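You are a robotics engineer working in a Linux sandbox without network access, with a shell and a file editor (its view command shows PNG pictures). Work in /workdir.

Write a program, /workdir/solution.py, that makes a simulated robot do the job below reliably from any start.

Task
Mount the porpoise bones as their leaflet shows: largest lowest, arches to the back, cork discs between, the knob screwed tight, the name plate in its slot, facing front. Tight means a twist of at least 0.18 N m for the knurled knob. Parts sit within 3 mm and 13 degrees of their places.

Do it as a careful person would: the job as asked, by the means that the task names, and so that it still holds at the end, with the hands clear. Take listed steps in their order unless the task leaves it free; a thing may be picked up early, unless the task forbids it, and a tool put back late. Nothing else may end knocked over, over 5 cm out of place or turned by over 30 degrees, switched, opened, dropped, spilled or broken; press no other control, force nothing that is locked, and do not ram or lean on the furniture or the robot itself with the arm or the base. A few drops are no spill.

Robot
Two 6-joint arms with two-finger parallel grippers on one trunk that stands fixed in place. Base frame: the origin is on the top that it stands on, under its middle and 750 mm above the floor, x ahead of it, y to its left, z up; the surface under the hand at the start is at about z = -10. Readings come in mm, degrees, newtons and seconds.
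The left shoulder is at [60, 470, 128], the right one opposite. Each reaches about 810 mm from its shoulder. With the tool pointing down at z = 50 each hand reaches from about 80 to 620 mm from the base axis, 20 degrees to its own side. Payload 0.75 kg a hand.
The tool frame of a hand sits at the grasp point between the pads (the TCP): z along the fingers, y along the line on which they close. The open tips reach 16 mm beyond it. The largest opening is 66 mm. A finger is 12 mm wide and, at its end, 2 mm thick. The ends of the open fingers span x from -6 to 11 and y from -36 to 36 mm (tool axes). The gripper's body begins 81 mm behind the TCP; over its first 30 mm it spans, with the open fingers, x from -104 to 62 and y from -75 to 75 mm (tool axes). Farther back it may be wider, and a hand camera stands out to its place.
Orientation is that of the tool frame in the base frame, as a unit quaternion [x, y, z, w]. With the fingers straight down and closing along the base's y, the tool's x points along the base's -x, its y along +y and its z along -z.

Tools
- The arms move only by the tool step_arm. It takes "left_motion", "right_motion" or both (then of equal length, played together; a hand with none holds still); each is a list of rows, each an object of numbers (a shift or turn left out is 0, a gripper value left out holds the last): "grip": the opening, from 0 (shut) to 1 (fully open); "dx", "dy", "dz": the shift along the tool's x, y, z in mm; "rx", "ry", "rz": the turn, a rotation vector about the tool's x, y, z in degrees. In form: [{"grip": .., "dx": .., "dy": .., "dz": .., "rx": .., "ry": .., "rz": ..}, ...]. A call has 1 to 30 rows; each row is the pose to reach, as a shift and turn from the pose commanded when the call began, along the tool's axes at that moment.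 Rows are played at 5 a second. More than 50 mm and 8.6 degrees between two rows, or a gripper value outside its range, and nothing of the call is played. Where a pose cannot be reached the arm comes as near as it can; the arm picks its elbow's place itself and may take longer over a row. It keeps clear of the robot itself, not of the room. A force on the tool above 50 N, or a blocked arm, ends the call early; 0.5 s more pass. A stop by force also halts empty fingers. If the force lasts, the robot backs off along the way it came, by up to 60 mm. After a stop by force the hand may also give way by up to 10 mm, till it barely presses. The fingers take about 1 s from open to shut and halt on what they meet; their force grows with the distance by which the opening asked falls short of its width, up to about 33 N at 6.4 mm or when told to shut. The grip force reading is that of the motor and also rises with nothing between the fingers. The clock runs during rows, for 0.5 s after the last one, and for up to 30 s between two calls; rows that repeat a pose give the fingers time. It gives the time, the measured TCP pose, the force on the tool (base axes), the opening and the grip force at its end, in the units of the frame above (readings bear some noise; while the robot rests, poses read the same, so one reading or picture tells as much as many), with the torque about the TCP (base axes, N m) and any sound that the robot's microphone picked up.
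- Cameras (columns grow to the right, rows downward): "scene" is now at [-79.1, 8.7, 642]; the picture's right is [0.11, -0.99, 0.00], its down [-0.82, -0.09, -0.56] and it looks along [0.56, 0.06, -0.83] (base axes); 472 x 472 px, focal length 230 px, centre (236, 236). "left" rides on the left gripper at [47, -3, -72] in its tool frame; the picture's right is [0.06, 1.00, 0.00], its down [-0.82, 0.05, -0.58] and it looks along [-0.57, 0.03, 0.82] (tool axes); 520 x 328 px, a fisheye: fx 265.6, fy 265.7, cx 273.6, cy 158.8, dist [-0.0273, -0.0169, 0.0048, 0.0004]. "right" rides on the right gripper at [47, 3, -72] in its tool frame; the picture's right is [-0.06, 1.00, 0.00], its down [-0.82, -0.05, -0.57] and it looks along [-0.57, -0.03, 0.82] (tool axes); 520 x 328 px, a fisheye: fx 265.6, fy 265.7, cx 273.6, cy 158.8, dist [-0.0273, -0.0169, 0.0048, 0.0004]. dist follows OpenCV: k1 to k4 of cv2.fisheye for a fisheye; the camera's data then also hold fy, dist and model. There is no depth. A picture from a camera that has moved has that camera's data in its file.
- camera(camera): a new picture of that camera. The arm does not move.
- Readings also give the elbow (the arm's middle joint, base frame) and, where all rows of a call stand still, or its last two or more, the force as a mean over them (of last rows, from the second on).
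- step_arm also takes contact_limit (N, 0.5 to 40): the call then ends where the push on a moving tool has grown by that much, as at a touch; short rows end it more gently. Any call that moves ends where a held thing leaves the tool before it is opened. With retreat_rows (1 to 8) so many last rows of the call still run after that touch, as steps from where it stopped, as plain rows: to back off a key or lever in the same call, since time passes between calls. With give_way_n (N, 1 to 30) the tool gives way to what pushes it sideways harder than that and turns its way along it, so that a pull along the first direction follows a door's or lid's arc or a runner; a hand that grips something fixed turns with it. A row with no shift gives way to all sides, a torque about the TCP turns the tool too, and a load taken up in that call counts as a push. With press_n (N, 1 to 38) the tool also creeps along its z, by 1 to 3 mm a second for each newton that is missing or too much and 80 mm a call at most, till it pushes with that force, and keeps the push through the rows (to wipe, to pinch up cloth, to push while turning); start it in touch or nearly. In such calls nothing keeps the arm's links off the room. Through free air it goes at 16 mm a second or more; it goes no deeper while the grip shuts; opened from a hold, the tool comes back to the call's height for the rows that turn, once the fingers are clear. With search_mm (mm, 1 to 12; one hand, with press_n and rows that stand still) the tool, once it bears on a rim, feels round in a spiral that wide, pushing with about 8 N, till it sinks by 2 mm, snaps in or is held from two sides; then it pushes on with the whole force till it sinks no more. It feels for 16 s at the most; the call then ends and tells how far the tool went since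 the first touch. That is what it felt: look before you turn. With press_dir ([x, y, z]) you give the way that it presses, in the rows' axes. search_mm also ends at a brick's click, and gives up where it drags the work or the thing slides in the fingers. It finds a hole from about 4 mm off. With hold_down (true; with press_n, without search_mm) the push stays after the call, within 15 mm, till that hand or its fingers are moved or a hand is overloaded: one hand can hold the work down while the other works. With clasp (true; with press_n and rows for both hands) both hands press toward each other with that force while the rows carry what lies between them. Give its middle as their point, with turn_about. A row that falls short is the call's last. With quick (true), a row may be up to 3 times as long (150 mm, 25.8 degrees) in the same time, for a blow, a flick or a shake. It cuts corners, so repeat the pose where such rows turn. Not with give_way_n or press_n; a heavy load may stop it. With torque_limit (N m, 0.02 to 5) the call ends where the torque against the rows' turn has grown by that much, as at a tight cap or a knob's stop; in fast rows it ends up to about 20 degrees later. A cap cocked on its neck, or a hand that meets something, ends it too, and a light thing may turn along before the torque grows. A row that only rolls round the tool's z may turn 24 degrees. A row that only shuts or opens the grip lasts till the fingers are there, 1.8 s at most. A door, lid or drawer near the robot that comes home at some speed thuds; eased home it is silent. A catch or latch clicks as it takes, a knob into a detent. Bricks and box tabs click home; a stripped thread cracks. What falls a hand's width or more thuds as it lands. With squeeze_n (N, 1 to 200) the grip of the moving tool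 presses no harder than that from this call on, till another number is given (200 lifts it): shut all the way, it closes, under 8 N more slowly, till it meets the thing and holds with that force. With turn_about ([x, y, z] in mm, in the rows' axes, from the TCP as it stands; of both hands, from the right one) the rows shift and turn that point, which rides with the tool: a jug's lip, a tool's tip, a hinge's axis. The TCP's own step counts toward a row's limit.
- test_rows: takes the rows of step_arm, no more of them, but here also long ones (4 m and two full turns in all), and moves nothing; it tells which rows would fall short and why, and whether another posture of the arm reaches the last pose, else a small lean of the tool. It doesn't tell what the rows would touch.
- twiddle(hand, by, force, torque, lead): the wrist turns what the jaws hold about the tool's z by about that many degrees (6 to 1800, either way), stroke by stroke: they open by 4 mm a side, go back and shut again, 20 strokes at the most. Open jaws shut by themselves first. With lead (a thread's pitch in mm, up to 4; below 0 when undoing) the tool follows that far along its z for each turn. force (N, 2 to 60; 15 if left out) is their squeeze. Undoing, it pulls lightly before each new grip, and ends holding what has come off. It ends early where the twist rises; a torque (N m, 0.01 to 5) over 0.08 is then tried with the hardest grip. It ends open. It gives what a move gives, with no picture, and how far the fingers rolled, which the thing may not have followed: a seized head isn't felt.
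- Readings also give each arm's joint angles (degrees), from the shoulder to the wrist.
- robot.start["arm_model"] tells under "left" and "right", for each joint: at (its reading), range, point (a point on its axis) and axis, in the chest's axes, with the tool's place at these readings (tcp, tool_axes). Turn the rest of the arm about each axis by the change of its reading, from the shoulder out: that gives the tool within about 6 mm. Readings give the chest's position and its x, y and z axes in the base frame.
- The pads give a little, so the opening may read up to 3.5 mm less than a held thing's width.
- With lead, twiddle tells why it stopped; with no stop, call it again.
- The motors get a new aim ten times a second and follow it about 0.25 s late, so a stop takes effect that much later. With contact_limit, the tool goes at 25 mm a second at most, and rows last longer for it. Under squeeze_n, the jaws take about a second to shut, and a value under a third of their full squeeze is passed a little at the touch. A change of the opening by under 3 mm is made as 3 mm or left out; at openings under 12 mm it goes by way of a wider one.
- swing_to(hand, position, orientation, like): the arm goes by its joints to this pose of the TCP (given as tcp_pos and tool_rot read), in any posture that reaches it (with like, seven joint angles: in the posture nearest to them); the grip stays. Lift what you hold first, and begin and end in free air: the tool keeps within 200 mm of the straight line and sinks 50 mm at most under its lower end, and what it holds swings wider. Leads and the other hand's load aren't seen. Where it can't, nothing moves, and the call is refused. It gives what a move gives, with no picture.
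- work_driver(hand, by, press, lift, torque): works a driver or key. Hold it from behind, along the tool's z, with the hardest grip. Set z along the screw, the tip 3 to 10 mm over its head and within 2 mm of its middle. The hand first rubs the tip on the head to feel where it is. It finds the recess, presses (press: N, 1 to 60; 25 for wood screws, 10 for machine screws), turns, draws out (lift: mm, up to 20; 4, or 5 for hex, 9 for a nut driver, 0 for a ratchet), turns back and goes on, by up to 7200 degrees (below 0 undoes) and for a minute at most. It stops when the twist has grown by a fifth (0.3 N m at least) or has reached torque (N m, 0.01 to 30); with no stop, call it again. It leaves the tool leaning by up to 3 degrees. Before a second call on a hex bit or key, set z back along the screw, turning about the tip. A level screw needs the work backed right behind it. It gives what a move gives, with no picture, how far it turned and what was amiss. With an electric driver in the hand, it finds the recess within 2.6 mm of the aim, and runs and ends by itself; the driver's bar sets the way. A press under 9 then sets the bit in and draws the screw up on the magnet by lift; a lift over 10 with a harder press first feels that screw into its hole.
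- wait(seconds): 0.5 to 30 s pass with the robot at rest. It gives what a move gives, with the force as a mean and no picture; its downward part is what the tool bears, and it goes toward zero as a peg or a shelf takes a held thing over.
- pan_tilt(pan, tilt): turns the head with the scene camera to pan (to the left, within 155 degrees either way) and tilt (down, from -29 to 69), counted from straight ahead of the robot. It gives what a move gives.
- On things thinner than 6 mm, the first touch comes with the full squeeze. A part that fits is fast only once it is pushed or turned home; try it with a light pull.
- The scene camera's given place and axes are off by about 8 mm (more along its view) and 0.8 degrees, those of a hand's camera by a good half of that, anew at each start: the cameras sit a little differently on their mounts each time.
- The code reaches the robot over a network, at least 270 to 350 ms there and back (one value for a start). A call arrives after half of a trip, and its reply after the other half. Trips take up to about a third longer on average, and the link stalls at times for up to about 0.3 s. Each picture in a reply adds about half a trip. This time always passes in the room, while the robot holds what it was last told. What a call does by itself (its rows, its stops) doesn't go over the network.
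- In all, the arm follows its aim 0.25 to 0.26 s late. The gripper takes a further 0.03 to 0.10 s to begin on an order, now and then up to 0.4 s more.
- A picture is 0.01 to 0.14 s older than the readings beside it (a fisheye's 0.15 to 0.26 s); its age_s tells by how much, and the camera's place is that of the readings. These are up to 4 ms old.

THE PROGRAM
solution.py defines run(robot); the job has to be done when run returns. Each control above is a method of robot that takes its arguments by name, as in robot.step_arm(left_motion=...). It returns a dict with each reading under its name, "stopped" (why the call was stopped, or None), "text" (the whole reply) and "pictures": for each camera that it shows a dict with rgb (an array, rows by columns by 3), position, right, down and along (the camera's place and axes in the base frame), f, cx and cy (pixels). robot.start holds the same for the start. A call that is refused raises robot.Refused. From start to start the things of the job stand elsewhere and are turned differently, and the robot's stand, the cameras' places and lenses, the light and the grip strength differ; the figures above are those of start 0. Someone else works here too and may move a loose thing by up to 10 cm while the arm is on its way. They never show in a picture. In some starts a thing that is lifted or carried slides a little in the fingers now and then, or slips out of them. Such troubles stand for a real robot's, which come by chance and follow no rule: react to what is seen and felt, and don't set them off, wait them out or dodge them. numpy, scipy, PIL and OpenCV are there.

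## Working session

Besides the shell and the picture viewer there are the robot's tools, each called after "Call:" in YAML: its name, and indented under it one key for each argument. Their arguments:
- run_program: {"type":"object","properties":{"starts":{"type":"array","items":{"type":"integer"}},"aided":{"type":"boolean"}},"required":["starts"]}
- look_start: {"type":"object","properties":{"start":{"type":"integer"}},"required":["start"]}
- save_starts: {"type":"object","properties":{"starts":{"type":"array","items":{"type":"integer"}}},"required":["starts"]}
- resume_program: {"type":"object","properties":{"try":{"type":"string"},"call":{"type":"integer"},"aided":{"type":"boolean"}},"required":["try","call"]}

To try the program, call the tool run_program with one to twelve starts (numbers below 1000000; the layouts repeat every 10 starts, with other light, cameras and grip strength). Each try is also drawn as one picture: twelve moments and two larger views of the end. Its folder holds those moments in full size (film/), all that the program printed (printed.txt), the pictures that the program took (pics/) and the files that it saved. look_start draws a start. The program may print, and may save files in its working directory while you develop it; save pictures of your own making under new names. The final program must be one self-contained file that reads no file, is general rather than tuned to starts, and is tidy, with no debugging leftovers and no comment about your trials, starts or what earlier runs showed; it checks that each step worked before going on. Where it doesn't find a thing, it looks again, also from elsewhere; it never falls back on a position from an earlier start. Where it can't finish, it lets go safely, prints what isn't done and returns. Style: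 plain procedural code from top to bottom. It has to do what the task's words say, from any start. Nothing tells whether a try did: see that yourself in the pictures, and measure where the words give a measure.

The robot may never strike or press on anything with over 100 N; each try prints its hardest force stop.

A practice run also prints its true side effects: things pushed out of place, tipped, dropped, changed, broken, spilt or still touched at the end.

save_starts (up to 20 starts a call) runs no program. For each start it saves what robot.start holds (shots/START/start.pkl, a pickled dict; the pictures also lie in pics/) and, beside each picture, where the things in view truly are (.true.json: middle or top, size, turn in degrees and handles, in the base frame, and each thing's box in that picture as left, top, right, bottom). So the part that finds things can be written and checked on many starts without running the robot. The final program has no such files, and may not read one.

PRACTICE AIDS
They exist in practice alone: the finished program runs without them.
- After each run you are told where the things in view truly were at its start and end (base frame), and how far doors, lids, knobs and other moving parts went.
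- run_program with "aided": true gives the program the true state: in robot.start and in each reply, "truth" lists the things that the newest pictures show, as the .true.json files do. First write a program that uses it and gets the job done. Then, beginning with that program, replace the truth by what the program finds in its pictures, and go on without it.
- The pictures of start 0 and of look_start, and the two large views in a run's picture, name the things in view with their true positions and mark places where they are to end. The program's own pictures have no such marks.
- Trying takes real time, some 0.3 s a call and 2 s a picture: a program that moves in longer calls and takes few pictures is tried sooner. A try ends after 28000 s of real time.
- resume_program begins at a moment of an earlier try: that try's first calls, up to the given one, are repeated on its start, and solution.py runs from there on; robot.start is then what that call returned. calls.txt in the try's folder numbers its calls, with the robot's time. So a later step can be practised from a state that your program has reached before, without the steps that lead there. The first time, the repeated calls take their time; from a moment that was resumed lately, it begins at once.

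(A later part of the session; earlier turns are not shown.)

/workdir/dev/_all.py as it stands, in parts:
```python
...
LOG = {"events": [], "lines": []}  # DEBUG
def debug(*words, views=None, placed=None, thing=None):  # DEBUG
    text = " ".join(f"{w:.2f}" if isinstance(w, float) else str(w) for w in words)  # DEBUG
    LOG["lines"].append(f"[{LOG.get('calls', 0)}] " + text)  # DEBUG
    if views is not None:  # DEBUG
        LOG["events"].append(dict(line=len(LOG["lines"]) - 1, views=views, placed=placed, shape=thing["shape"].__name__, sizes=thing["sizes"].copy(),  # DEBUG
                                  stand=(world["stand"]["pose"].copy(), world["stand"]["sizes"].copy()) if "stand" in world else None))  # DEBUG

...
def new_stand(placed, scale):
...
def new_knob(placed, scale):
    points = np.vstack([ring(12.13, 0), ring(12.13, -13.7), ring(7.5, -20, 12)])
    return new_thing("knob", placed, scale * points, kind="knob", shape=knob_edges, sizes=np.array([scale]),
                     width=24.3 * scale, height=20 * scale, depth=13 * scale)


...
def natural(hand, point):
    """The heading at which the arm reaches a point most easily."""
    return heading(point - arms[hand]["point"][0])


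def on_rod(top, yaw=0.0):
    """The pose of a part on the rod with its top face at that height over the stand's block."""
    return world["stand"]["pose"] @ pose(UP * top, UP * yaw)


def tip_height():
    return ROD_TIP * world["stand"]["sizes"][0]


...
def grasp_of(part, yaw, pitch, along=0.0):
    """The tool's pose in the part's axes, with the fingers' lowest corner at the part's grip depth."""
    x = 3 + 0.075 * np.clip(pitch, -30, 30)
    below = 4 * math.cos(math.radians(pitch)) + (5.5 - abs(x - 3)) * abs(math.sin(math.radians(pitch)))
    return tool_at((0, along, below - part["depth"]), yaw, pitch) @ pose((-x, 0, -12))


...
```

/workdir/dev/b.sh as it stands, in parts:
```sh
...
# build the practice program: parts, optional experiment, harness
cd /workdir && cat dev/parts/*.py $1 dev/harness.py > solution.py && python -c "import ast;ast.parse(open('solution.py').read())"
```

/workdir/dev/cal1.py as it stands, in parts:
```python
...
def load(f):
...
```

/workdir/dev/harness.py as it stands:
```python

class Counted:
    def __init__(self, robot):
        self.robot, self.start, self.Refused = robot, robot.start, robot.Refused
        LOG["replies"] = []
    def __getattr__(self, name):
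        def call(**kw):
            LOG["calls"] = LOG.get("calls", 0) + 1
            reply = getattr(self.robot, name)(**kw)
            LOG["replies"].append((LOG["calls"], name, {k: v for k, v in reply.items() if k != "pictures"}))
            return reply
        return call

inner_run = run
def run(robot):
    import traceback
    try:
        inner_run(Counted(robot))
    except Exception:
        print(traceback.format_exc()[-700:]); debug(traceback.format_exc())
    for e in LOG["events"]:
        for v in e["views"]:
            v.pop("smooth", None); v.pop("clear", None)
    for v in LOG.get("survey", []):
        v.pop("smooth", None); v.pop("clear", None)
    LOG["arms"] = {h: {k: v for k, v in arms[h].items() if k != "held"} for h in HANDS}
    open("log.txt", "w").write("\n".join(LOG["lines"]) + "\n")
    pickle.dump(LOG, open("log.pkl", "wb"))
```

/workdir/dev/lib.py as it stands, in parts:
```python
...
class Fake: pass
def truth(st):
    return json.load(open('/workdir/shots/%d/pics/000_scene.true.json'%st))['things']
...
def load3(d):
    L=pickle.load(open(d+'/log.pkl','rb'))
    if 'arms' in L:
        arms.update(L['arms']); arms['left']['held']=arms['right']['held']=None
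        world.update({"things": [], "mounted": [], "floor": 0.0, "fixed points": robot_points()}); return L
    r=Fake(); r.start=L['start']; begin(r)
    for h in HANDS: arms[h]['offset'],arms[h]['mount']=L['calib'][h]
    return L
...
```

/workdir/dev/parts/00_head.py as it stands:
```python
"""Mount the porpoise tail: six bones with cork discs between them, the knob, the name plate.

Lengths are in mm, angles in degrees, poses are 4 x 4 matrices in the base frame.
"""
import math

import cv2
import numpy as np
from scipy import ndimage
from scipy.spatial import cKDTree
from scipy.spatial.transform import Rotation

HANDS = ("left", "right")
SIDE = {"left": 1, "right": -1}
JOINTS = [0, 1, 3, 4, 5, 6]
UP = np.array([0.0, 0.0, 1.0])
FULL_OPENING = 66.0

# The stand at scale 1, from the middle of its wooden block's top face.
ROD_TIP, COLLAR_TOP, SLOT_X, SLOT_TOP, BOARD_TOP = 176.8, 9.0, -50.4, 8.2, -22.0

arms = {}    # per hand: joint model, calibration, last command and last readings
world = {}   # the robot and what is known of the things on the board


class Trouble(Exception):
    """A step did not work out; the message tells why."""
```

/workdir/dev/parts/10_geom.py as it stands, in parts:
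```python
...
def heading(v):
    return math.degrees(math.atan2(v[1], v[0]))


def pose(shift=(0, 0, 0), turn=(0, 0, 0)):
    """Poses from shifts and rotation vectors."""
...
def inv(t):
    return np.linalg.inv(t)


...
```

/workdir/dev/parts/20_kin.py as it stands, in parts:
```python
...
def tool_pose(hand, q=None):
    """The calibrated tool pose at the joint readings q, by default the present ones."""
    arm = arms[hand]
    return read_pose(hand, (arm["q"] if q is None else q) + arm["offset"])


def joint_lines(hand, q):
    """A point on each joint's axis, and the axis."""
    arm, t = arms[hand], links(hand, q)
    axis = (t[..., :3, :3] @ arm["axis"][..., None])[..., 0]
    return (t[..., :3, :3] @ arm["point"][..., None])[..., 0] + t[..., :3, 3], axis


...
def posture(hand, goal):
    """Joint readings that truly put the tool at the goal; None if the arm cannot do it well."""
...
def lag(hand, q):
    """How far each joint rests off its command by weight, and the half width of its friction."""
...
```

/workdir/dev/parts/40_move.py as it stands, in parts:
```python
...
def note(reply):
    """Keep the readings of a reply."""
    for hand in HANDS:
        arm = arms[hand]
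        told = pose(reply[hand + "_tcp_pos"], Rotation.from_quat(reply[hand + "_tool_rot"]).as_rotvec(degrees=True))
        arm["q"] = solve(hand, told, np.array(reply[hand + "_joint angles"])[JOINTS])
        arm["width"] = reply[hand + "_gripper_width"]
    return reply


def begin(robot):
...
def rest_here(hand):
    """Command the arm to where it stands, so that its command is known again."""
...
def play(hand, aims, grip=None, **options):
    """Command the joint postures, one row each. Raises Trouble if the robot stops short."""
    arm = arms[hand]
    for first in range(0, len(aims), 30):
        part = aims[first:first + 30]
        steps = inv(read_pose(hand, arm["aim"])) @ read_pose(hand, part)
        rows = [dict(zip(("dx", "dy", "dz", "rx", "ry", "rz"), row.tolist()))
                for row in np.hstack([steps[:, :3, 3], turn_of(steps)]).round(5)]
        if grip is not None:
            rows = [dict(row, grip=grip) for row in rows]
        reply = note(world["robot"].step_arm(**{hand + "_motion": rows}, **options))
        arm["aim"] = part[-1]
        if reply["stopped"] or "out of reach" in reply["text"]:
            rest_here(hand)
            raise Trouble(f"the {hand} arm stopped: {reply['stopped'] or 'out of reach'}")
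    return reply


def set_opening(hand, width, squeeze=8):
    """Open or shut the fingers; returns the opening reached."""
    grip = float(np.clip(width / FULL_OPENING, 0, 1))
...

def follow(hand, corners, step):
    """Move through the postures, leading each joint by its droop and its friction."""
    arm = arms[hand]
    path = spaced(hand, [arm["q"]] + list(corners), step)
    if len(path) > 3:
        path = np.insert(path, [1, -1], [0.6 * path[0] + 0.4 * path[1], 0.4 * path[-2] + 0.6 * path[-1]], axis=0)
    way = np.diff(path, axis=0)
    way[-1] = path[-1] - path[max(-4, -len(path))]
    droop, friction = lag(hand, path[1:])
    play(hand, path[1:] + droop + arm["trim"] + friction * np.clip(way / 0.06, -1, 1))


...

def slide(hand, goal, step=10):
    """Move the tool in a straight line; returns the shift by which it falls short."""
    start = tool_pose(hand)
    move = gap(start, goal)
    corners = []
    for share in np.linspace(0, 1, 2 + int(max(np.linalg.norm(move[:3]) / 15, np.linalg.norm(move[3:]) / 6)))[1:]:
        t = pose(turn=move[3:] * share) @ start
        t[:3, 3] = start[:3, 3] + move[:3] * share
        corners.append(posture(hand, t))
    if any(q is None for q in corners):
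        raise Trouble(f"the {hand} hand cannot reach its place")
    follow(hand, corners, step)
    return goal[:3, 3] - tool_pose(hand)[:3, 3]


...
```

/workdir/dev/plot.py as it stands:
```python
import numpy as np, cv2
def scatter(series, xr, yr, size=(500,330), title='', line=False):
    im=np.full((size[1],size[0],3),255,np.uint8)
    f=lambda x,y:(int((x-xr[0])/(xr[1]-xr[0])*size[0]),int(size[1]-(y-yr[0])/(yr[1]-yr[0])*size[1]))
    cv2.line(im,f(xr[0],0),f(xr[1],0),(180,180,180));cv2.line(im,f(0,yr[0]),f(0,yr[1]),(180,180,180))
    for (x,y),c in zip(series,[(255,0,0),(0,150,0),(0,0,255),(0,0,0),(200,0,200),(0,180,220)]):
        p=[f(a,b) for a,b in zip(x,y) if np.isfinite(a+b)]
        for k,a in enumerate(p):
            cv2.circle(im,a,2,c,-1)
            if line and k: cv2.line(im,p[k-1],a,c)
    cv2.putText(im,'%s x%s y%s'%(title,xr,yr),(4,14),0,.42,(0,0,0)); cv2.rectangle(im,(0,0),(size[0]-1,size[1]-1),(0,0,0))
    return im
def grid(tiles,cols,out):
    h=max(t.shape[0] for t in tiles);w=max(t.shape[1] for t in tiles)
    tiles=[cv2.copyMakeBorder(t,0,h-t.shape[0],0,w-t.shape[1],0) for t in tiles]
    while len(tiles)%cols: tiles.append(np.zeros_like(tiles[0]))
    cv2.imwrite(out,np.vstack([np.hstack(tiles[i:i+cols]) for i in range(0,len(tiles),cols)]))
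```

View /workdir/runs/016_start10/film.png

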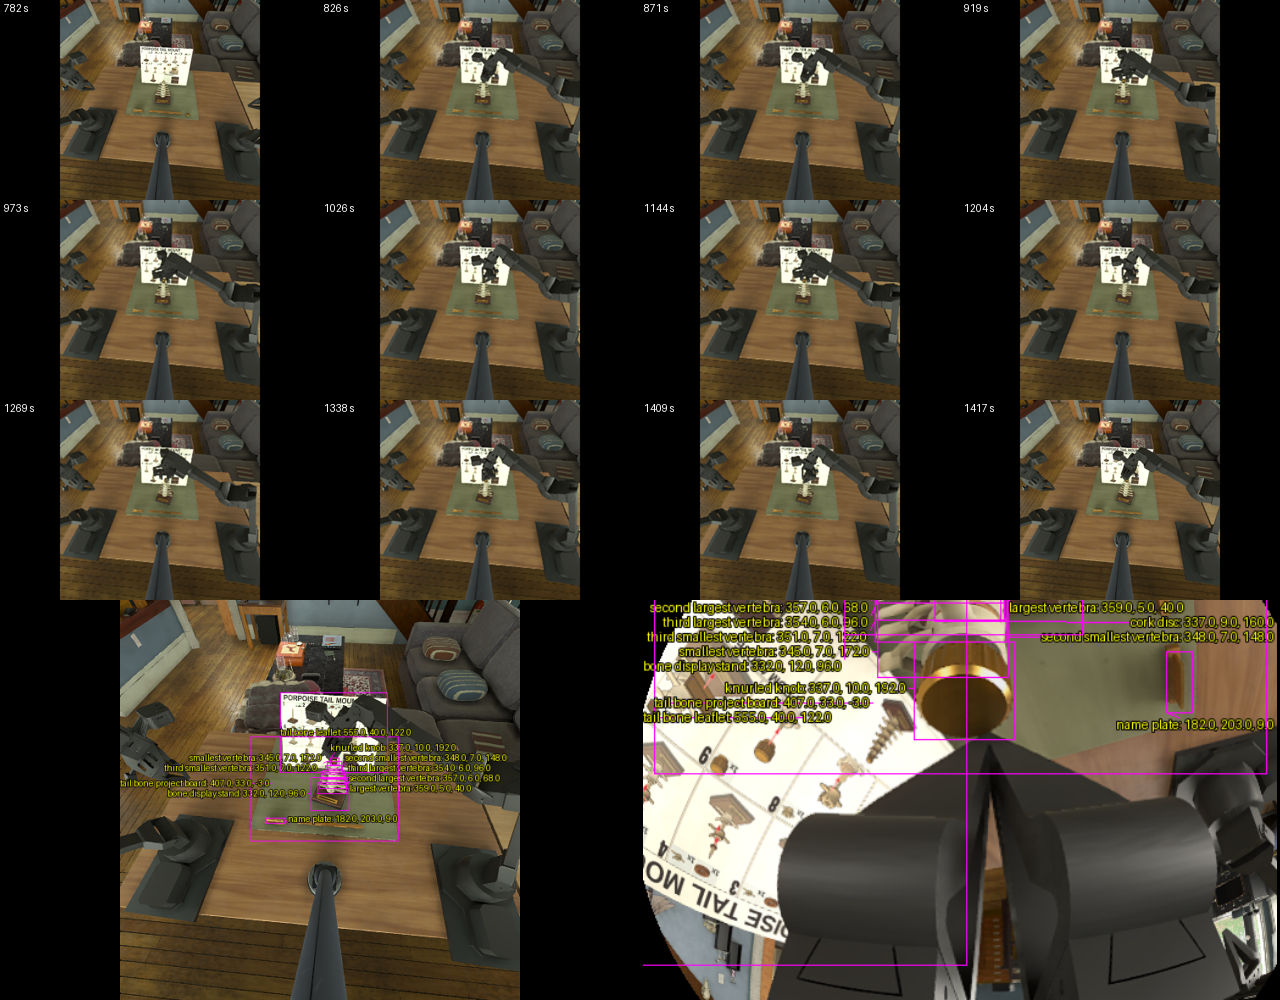

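```bash
cd /workdir && cut -c1-230 runs/016_start10/log.txt | grep -v checkpoint | head -40; echo; cut -c1-200 runs/015_start10/log.txt | head -70; diff <(sed -n '/^def run/,/^class/p' runs/015_start10/solution.py) /dev/null | head -70
```

```text
[592]  turn [-0.1 -0.7 -0.1 -0.2  0.1  0.1] [-0.01, 0.05, 0.1] [('smal', -87.0, 162.0), ('knur', 161.0, 185.0), ('bone', -88.0, -4.0)] []
[598]  turn [ 3.7 -0.7 -1.6 -0.  -0.3  0. ] [0.05, 0.0, 0.03] [('smal', -88.0, 162.0), ('knur', 61.0, 185.0), ('bone', -88.0, -4.0)] []
[605]  turn [ 0.6 -1.6 -0.1 -0.2  0.   0.2] [0.07, 0.04, 0.08] [('smal', -88.0, 162.0), ('knur', -29.0, 185.0), ('bone', -89.0, -4.0)] []
[611]  turn [ 4.1 -1.5 -0.7 -0.  -0.3 -0.1] [-0.11, 0.07, 0.03] [('smal', -88.0, 162.0), ('knur', -118.0, 184.0), ('bone', -89.0, -4.0)] []
[617]  turn [ 5.1 -2.2 -0.8 -0.4 -0.1 -0.1] [-0.03, -0.03, 0.04] [('smal', -89.0, 162.0), ('knur', 152.0, 184.0), ('bone', -90.0, -4.0)] []
[622]  turn [ 5.3 -2.3 -0.6 -0.  -0.3  0. ] [-0.04, -0.06, 0.03] [('smal', -89.0, 162.0), ('knur', 62.0, 184.0), ('bone', -90.0, -4.0)] []
[627]  turn [ 6.  -2.4 -0.9 -0.1 -0.3 -0.1] [-0.03, -0.07, 0.06] [('smal', -90.0, 162.0), ('knur', -28.0, 184.0), ('bone', -90.0, -4.0)] []
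[632]  turn [ 6.6 -3.  -0.7 -0.  -0.6 -0.4] [0.01, -0.1, 0.02] [('smal', -90.0, 162.0), ('knur', -119.0, 184.0), ('bone', -90.0, -4.0)] []
[639]  turn [ 5.4 -3.3 -0.4 -0.5 -0.3 -0.2] [-0.02, -0.05, 0.03] [('smal', -90.0, 162.0), ('knur', 151.0, 183.0), ('bone', -91.0, -4.0)] []
[646]  turn [ 7.4 -3.5 -1.1 -0.1 -0.4 -0.1] [-0.02, -0.07, 0.04] [('smal', -91.0, 162.0), ('knur', 62.0, 183.0), ('bone', -91.0, -4.0)] []
[652]  turn [11.6 -6.8 -0.3 -0.4 -0.7 -0.7] [0.03, -0.07, 0.03] [('smal', -94.0, 162.0), ('knur', -29.0, 183.0), ('bone', -94.0, -4.0)] []
[658]  turn [13.7 -7.3 -1.1 -0.3 -0.3 -1.1] [-0.01, -0.03, 0.08] [('smal', -95.0, 163.0), ('knur', -108.0, 183.0), ('bone', -95.0, -4.0)] []
[663]  turn [14.6 -7.6  0.6 -0.3 -0.5 -0.8] [0.02, -0.06, 0.06] [('smal', -97.0, 163.0), ('knur', 170.0, 184.0), ('bone', -97.0, -4.0)] []
[668]  turn [17.  -8.2  0.2 -0.5 -0.6 -1.1] [-0.06, -0.07, 0.1] [('smal', -97.0, 163.0), ('knur', 77.0, 183.0), ('bone', -97.0, -4.0)] []
[673]  turn [15.7 -7.7  0.7 -0.4 -0.9 -1.1] [-0.09, -0.05, 0.05] [('smal', -97.0, 163.0), ('knur', -23.0, 183.0), ('bone', -97.0, -4.0)] []
[678]  turn [15.3 -8.3  1.5 -0.3 -0.9 -1.2] [-0.03, -0.04, 0.07] [('smal', -98.0, 164.0), ('knur', -125.0, 183.0), ('bone', -98.0, -4.0)] []
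[684]  turn [ 19.7 -11.3   3.   -0.4  -0.9  -1.4] [0.03, -0.02, 0.11] [('smal', -100.0, 163.0), ('knur', 132.0, 183.0), ('bone', -100.0, -4.0)] []
[693]  turn [ 0.9 -0.1  0.4  0.2 -0.3  0.2] [0.03, -0.02, 0.06] [('smal', -100.0, 162.0), ('knur', -171.0, 182.0), ('bone', -100.0, -4.0)] []
[699]  turn [ 1.1  1.4 -0.1  0.4 -0.1  0. ] [-0.03, 0.02, 0.05] [('smal', -100.0, 162.0), ('knur', -160.0, 182.0), ('bone', -100.0, -4.0)] []
[705]  turn [ 0.9  0.9  0.4  0.1 -0.2  0.3] [-0.02, 0.01, 0.06] [('smal', -101.0, 162.0), ('knur', -138.0, 182.0), ('bone', -100.0, -4.0)] []
[711]  turn [ 1.1  0.6 -0.3  0.4 -0.2  0.5] [0.01, 0.05, 0.07] [('smal', -101.0, 162.0), ('knur', -140.0, 182.0), ('bone', -100.0, -4.0)] []
[717]  turn [ 1.4  0.6 -0.  -0.1 -0.1  0.3] [0.02, 0.02, 0.08] [('smal', -101.0, 162.0), ('knur', -139.0, 182.0), ('bone', -100.0, -4.0)] []
[722]  turn [ 1.1 -0.3  0.7  0.2 -0.3  0.1] [0.05, 0.01, 0.05] [('smal', -101.0, 162.0), ('knur', -143.0, 182.0), ('bone', -100.0, -4.0)] []
[727]  turn [17.6 -8.4  3.7  0.3 -1.  -1.4] [-0.03, -0.01, 0.08] [('smal', -100.0, 165.0), ('knur', 79.0, 184.0), ('bone', -99.0, -4.0)] []
[734] Traceback (most recent call last):
  File "solution.py", line 1111, in run
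    inner_run(Counted(robot))
    ~~~~~~~~~^^^^^^^^^^^^^^^^
  File "solution.py", line 1085, in run
    slide(hand, tool_for(top - 0.5, -45), 25)
    ~~~~~^^^^^^^^^^^^^^^^^^^^^^^^^^^^^^^^^^^^
  File "solution.py", line 403, in slide
    follow(hand, corners, step)
    ~~~~~~^^^^^^^^^^^^^^^^^^^^^
  File "solution.py", line 376, in follow
    play(hand, path[1:] + droop + arm["trim"] + friction * np.clip(way / 0.06, -1, 1))
    ~~~~^^^^^^^^^^^^^^^^^^^^^^^^^^^^^^^^^^^^^^^^^^^^^^^^^^^^^^^^^^^^^^^^^^^^^^^^^^^^^^
  File "solution.py", line 345, in play
    raise Trouble(f"the {hand} arm stopped: {reply['stopped'] or 'out of reach'}")
<run_path>.Trouble: the right arm stopped: stopped in row 15 (right hand): the held thing left the tool; the commanded pose is now the measured one

[486] measure knob 2 [-0.3 -0.2 -0.3  2.5 -1.6 -0. ] 0.99
[489] measure knob 3 [ 0.  -0.1  0.2  0.3 -0.1  0. ] 0.96
[491] before closing [-0.6  0.1  0.1 -0.   0.2  0. ]
[492] width 23.50 24.30
[493] held knob [ 0.   0.7  0.  -0.2  0.   0.1] 1.00 1.00 [ 0.2  0.3 -0.2 -3.1 -0.3  1.1]
[495] held knob [-0. -0. -0. -0. -0.  0.] 1.00 1.00 [ 0.2 -0.3 -0.7 -1.7  1.4  0.6]
[497] held knob [-0.1 -0.  -0.1 -0.  -0.   0. ] 0.85 0.95 [ 0.1 -0.1 -0.6 -0.   0.8 -0. ]
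[497] stand [-0.4 -0.5  0.   0.   0.   0. ] 0.53
[501] over [-0.6 -0.4 -0.2 -0.3  0.3  0.2]
[501] checkpoint over
[503] down 2 [-0.1  0.8  0.4  0.2  0.1  0.2] [4.0, 6.1, 2.1] [0.0, -0.03, -0.02]
[505] down 4 [-0.5  0.6  1.7  0.4  0.2  0.2] [3.1, 5.2, 1.2] [-0.02, 0.07, -0.02]
[507] down 6 [-0.7  0.4  1.5  0.3  0.1  0.1] [2.4, 4.8, 1.4] [-0.03, 0.0, -0.03]
[509] down 8 [-0.8 -0.1 -1.  -0.   0.2 -0. ] [0.8, 0.5, 6.0] [-0.07, 0.13, -0.01]
[511] down 10 [-0.8 -0.4  1.   0.   0.   0.3] [0.0, 1.2, 1.7] [-0.08, 0.13, -0.02]
[513] down 12 [-0.8 -0.3  2.9  0.3 -0.2  0.2] [1.1, -0.3, 8.0] [-0.16, 0.01, -0.01]
[513] checkpoint on
[514]  turn 10 [-0.5 -0.4 -0.1  0.6 -0.1  0.6] [1.2, 2.7, -2.0] [0.09, -0.06, 0.03] 0
[515]  turn -15 [-0.1  0.1 -0.3  0.6 -0.   0.5] [-2.6, -6.3, 1.5] [0.0, -0.08, 0.05] 0
[516]  turn -40 [ 0.2  0.1 -0.4  0.4 -0.   0.7] [-2.3, -4.9, 0.0] [0.05, -0.03, 0.08] 0
[517] held knob [ 0.1 -0.1 -0.   0.  -0.  -0. ] 0.95 0.94 [ 0.6  0.1 -0.1  1.2 -2.8 -0.4]
[525] knob 9.54 [ -0.4   0.1 -10.1   0.5   1.8  -0. ] 0.78
[525] checkpoint stroke
[527]  turn 10 [-0.6  0.3  0.4  0.4 -0.3  0.2] [2.7, 6.0, 2.2] [-0.01, 0.03, 0.07] 0
[528]  turn -15 [-0.1  0.4  0.4  0.3 -0.2  0.5] [-2.1, -3.2, 0.4] [-0.03, 0.04, 0.06] 0
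[529]  turn -40 [ 0.4  0.2 -0.   0.2 -0.3  0.3] [-1.1, -3.9, 1.2] [0.17, 0.06, 0.07] 0
[530] held knob [ 0.4  0.   0.1  0.   0.  -0. ] 1.00 1.00 [ 1.   0.2 -0.1  1.  -2.5 -0.3]
[536] knob 9.54 [-0.6 -0.5 -9.4 -0.5  0.7  0. ] 0.84
[536] checkpoint stroke
[538]  turn 10 [-0.4  0.3  0.2  0.2 -0.2  0.6] [3.4, 6.2, -0.5] [0.04, 0.05, 0.04] 0
[539]  turn -15 [-0.1  0.3  0.   0.4 -0.3  0.2] [-1.2, -1.9, 0.8] [0.02, 0.03, 0.05] 0
[540]  turn -40 [ 0.3  0.1 -0.3  0.5 -0.2  0.2] [-0.7, -1.2, -0.3] [-0.07, 0.04, 0.07] 0
[541] held knob [ 1.   0.  -0.3  0.3 -2.4 -0.1] 0.89 1.00 [ 1.   0.  -0.3  0.3 -2.4 -0.1]
[546] knob 9.88 [ -0.4  -0.  -10.3   0.5   1.1  -0. ] 0.77
[546] checkpoint stroke
[548]  turn 10 [-0.5  0.1 -0.4  0.2 -0.4  0.3] [4.4, 5.6, 1.6] [-0.02, 0.04, 0.05] 0
[549]  turn -15 [-0.1  0.1 -0.5  0.5 -0.1  0.3] [-3.2, -4.6, -0.8] [-0.02, -0.07, 0.05] 0
[550]  turn -40 [ 0.3 -0.  -0.7  0.4 -0.3  0.3] [-1.0, -2.2, 0.4] [0.03, 0.06, 0.05] 0
[551] held knob [ 0.   0.  -0.1  0.  -0.  -0. ] 0.94 1.00 [ 0.9  0.1 -0.7  0.4 -3.5 -0.1]
[555] knob 10.62 [ -0.7  -0.4 -10.3  -0.4   1.   -0. ] 0.90
[555] checkpoint stroke
[557]  turn 10 [-0.5  0.7 -0.5  0.4 -0.4  0.6] [2.9, 7.4, 1.9] [-0.04, 0.06, 0.06] 0
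[558]  turn -15 [ 0.2  0.5 -0.6  0.6 -0.3  0.4] [-1.8, -3.2, -0.5] [0.03, -0.01, 0.05] 0
[559]  turn -40 [ 0.8  0.2 -0.8  0.4 -0.1  0.4] [-0.9, -3.8, 0.4] [0.03, 0.01, 0.04] 0
[560] held knob [-0.2 -0.  -0.3  0.  -0.1 -0. ] 0.94 1.00 [ 0.8  0.2 -1.6  1.  -1.3 -0.3]
[568] knob 11.43 [ -0.5  -0.2 -10.8   0.3   1.2  -0. ] 0.65
[568] checkpoint stroke
[570]  turn 10 [ 0.3  2.  -0.6  0.4 -0.3  0.3] [4.2, 7.5, 2.5] [-0.05, -0.06, 0.01] 0
[571]  turn -15 [ 1.3  1.5 -0.7  0.5 -0.2  0.4] [0.3, -0.7, 0.0] [-0.04, -0.06, 0.02] 0
[572]  turn -40 [ 2.   0.6 -1.1  0.6 -0.3  0.1] [0.0, -1.8, 0.5] [-0.03, -0.04, 0.04] 0
[573] held knob [ 1.7  0.1 -2.6  0.3 -1.3 -0.1] 0.72 1.00 [ 1.7  0.1 -2.6  0.3 -1.3 -0.1]
[584] knob 12.58 [ -0.5  -0.2 -10.8  -0.    2.3  -0. ] 0.79
[584] checkpoint stroke
1,59d0
< def run(robot):
<     restore(robot, "/workdir/runs/013_start10/state479.pkl")
<     for h in HANDS: rest_here(h)
<     knob = [t for t in world["things"] if t["name"] == "knob"][0]
<     hand, pitch = "right", 20
<     s = knob["sizes"][0]
<     grasp = grasp_of(knob, natural(hand, knob["pose"][:3, 3]) - heading(knob["pose"][:3, 0]), pitch)
<     take(hand, knob, grasp, 10)
<     easy = natural(hand, on_rod(0)[:3, 3]) - heading(on_rod(0)[:3, 0])
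<     turn = easy - (heading(grasp[:3, 1]) - 90)
<     tool_for = lambda top, more=0: on_rod(top, turn + more) @ inv(knob["in hand"])
<     over = tip_height() + knob["height"]
<     travel(hand, tool_for(over + 20, 35))
<     view = look(hand); measure_held(hand, view); measure_stand([view], 0.5, 0)
<     settle(hand, tool_for(over + 2, 35), 0.5)
<     debug("over", gap(tool_for(over + 2, 35), tool_pose(hand)), views=[look(hand)], placed=tool_pose(hand) @ knob["in hand"], thing=knob)
<     checkpoint("over")
<     for d in (2, 4, 6, 8, 10, 12):
<         short = slide(hand, tool_for(over - d, 35), 6)
<         r = LOG["replies"][-1][2]
<         debug("down", d, gap(tool_for(over - d, 35), tool_pose(hand)), r["right_wrist_force"], r["right_torque"], views=[look(hand)], placed=tool_pose(hand) @ knob["in hand"], thing=knob)
<         if short[2] < -3.5: break
<     checkpoint("on")
<     top = (inv(on_rod(0)) @ tool_pose(hand) @ knob["in hand"])[2, 3]
<     for stroke in range(6):
<         for a in (10, -15, -40):
<             slide(hand, tool_for(top - 3, a), 20)
<             r = LOG["replies"][-1][2]
<             debug(" turn", a, gap(tool_for(top, a), tool_pose(hand)), r["right_wrist_force"], r["right_torque"], r["text"].count("sound"))
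<         top = (inv(on_rod(0)) @ tool_pose(hand) @ knob["in hand"])[2, 3]
<         view = look(hand); measure_held(hand, view)
<         slide(hand, tool_for(top, -40), 20)
<         set_opening(hand, knob["width"] + 8)
<         slide(hand, tool_for(top, 35), 30)
<         settle(hand, tool_for(top, 35), 0.7)
<         view = look(hand); view["any edge"] = .4
<         placed, _, share = fit(knob_edges, on_rod(top), knob["sizes"], [.5, .5, 2, 2, 2, 0], [view])
<         debug("knob", over - top, gap(on_rod(over), placed), share, views=[view], placed=placed, thing=knob)
<         checkpoint("stroke")
<         set_opening(hand, 0, 10)
<     set_opening(hand, knob["width"] + 8); arms[hand]["held"] = None
<     slide(hand, backed(tool_pose(hand), 40))
<     robot.camera(camera="scene")
< 
< class Counted:
< def run(robot):
<     import traceback
<     try:
<         inner_run(Counted(robot))
<     except Exception:
<         print(traceback.format_exc()[-700:]); debug(traceback.format_exc())
<     for e in LOG["events"]:
<         for v in e["views"]:
<             v.pop("smooth", None); v.pop("clear", None)
<     for v in LOG.get("survey", []):
<         v.pop("smooth", None); v.pop("clear", None)
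<     LOG["arms"] = {h: {k: v for k, v in arms[h].items() if k != "held"} for h in HANDS}
<     open("log.txt", "w").write("\n".join(LOG["lines"]) + "\n")
<     pickle.dump(LOG, open("log.pkl", "wb"))
```

```bash
cd /workdir && python - <<'E'
import re
p='dev/parts/40_move.py'; s=open(p).read()
s=s.replace('''        reply = note(world["robot"].step_arm(**{hand + "_motion": rows}, **options))
        arm["aim"] = part[-1]
        if reply["stopped"] or "out of reach" in reply["text"]:
            rest_here(hand)
            raise Trouble(f"the {hand} arm stopped: {reply['stopped'] or 'out of reach'}")
    return reply
''','''        try:
            reply = note(world["robot"].step_arm(**{hand + "_motion": rows}, **options))
        except world["robot"].Refused as refusal:
            reply = {"stopped": str(refusal), "text": ""}
        arm["aim"] = part[-1]
        if reply["stopped"] or "out of reach" in reply["text"]:
            debug("stop", hand, reply["stopped"], reply.get(hand + "_torque"), reply.get(hand + "_wrist_force"))
            rest_here(hand)
            raise Trouble(f"the {hand} arm stopped: {reply['stopped'] or 'out of reach'}")
''')
s=s.replace('''        arm["width"] = reply[hand + "_gripper_width"]
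''','''        arm["width"], arm["twist"] = reply[hand + "_gripper_width"], reply[hand + "_torque"][2]
''')
s=s.replace('''def follow(hand, corners, step):
    """Move through the postures, leading each joint by its droop and its friction."""''','''def follow(hand, corners, step, push=(0, 0, 0), **options):
    """Move through the postures, leading each joint by its droop, its friction and the push."""''')
s=s.replace('''    play(hand, path[1:] + droop + arm["trim"] + friction * np.clip(way / 0.06, -1, 1))
''','''    lead = droop + arm["trim"] + friction * np.clip(way / 0.06, -1, 1) + wind_up(hand, path[1:], push)
    play(hand, path[1:] + lead, **options)


def bear(hand, force, rows=5):
    """Let the fingertips, where they are, come to push with the force (N, base axes)."""
    arm = arms[hand]
    aim = arm["q"] + lag(hand, arm["q"])[0] + arm["trim"] + wind_up(hand, arm["q"], force)
    play(hand, np.linspace(arm["aim"], aim, rows + 1)[1:])
''')
s=s.replace("def slide(hand, goal, step=10):","def slide(hand, goal, step=10, **options):").replace("    follow(hand, corners, step)\n    return goal","    follow(hand, corners, step, **options)\n    return goal")
open(p,'w').write(s)
p='dev/parts/20_kin.py'; s=open(p).read()
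s=s.rstrip('\n')+'''


def wind_up(hand, q, force):
    """How far each joint's command has to lead for the fingertips to push with the force."""
    points, axes = joint_lines(hand, q + arms[hand]["offset"])
    tip = (tool_pose(hand, q) @ [0, 0, 16, 1])[..., None, :3]
    return np.degrees(np.cross(axes, tip - points) @ np.asarray(force, float) / 1000 / STIFFNESS)

'''
open(p,'w').write(s)
p='dev/parts/00_head.py'; s=open(p).read()
s=s.replace("FULL_OPENING = 66.0\n","FULL_OPENING = 66.0\nSTIFFNESS = np.array([80, 80, 80, 10, 10, 10])   # of the joints, in N m per radian\n")
open(p,'w').write(s)
p='dev/harness.py'; s=open(p).read()
s=s[:s.index('    for e in LOG["events"]:')]+'''    def pack(v, ext, *a):
        v.pop("smooth", None); v.pop("clear", None)
        if v["rgb"].ndim == 3: v["rgb"] = cv2.imencode(ext, v["rgb"], list(a))[1].ravel()
    for v in LOG.get("survey", []): pack(v, ".png")
    for e in LOG["events"]:
        for v in e["views"]: pack(v, ".jpg", cv2.IMWRITE_JPEG_QUALITY, 93, cv2.IMWRITE_JPEG_SAMPLING_FACTOR, cv2.IMWRITE_JPEG_SAMPLING_FACTOR_444)
    LOG["arms"] = {h: {k: v for k, v in arms[h].items() if k != "held"} for h in HANDS}
    open("log.txt", "w").write("\\n".join(LOG["lines"]) + "\\n")
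    pickle.dump(LOG, open("log.pkl", "wb"))
'''
open(p,'w').write(s)
p='dev/lib.py'; s=open(p).read()
s=s.replace('''    L=pickle.load(open(d+'/log.pkl','rb'))
''','''    L=pickle.load(open(d+'/log.pkl','rb'))
    for v in L.get('survey',[])+[v for e in L.get('events',[]) for v in e['views']]:
        if v['rgb'].ndim==1: v['rgb']=cv2.imdecode(v['rgb'],1)
''')
open(p,'w').write(s)
E
cat > dev/t13.py <<'E'
from lib import *
for st in range(10):
    r=Fake(); r.start=pickle.load(open('shots/%d/start.pkl'%st,'rb')); begin(r)
    T=truth(st); get=lambda w:[t for t in T if w in t['name']]
    top=lambda t: pose(t["centre"][:2] + [t["foot_top_z"][1]], (0, 0, t["yaw"] + 90))
    if st==0: print(arms['right']['range'])
    try:
        t=get('stand')[0]; s=t['size'][2]/199
    except IndexError: print(st,'no stand'); continue
    stand=world['stand']=new_stand(top(t)@pose((5*s,0,-ROD_TIP*s)),s); world['floor']=stand['pose'][2,3]-22*s
    knob=new_knob(None,s); out=[]
    for hand in HANDS:
        easy=natural(hand,on_rod(0)[:3,3])-heading(on_rod(0)[:3,0])
        for pitch in (0,5,10,15,20):
            ok=[a for a in range(-120,121,10) if all(posture(hand,on_rod(tip_height()+knob['height']+h)@grasp_of(knob,easy+a,pitch)) is not None for h in(-14,0))]
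            up=posture(hand,on_rod(tip_height()+knob['height']+20)@grasp_of(knob,easy,pitch)) is not None
            out.append('%s%d:%s%s'%(hand[0],pitch,(min(ok),max(ok)) if ok else '-','^' if up else ''))
    print(st,' '.join(out))
    print('    ',[(n,(inv(stand['pose'])@top(t))[:2,3].round(),round(t['yaw']+90-heading(stand['pose'][:3,0]))) for n in('plate','knob','leaflet','board') for t in get(n)])
E
python dev/t13.py
```

```text
[[-175.  175.]
 [-104.   70.]
 [   2.  178.]
 [-175.  175.]
 [-105.  126.]
 [-175.  175.]]
0 l0:(-120, 120)^ l5:(-120, 120)^ l10:(-120, 120)^ l15:(-110, 110)^ l20:(-100, 100)^ r0:- r5:- r10:- r15:(-40, 40)^ r20:(-50, 50)^
     [('plate', array([-137.,  179.]), 0), ('knob', array([-139., -190.]), 55), ('leaflet', array([230.,   4.]), 0), ('board', array([82.,  1.]), 0)]
1 no stand
2 l0:- l5:- l10:- l15:- l20:- r0:- r5:- r10:(-40, 40)^ r15:(-60, 60)^ r20:(-70, 70)^
     [('plate', array([-135.,  175.]), 0), ('knob', array([-156., -187.]), 113)]
3 l0:- l5:- l10:- l15:(-40, 40)^ l20:(-60, 60)^ r0:(-120, 120)^ r5:(-120, 120)^ r10:(-120, 120)^ r15:(-120, 120)^ r20:(-120, 120)^
     [('plate', array([-131.,  173.]), 0), ('knob', array([-134., -208.]), 13), ('leaflet', array([222.,   2.]), 0), ('board', array([79.,  1.]), 0)]
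4 l0:- l5:- l10:- l15:- l20:- r0:(-120, 120) r5:(-120, 120)^ r10:(-110, 110)^ r15:(-100, 100)^ r20:(-100, 100)^
     [('plate', array([-145.,  189.]), 0), ('knob', array([-133., -181.]), 109), ('leaflet', array([245.,   2.]), 0), ('board', array([87., -1.]), 0)]
5 no stand
6 l0:- l5:- l10:- l15:- l20:- r0:(-120, 120)^ r5:(-120, 120)^ r10:(-120, 120)^ r15:(-120, 120)^ r20:(-120, 120)^
     [('plate', array([-148.,  193.]), 0), ('knob', array([-145., -189.]), 257), ('leaflet', array([239.,  12.]), -1), ('board', array([89.,  0.]), 0)]
7 no stand
8 l0:- l5:- l10:- l15:- l20:- r0:(-120, 120)^ r5:(-120, 120)^ r10:(-120, 120)^ r15:(-120, 120)^ r20:(-120, 120)^
     [('plate', array([-149.,  199.]), 0), ('knob', array([-147., -198.]), 134), ('leaflet', array([260.,  -1.]), 0), ('board', array([92., -0.]), 0)]
9 l0:- l5:- l10:- l15:- l20:(-30, 30) r0:(-120, 120) r5:(-90, 90)^ r10:(-90, 90)^ r15:(-90, 90)^ r20:(-90, 90)^
     [('plate', array([-147.,  199.]), 0), ('knob', array([-146., -217.]), 0)]
```

```bash
cd /workdir && python - <<'E'
import cv2,numpy as np
a=[cv2.resize(cv2.imread('runs/003_start0/%s.png'%n)[::-1,::-1],(780,492),interpolation=cv2.INTER_CUBIC) for n in('slot','plate2','leaf2','knob2')]
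cv2.imwrite('v/m1.png',np.vstack([np.hstack(a[:2]),np.hstack(a[2:])]))
E
```

```text
(no output)
```

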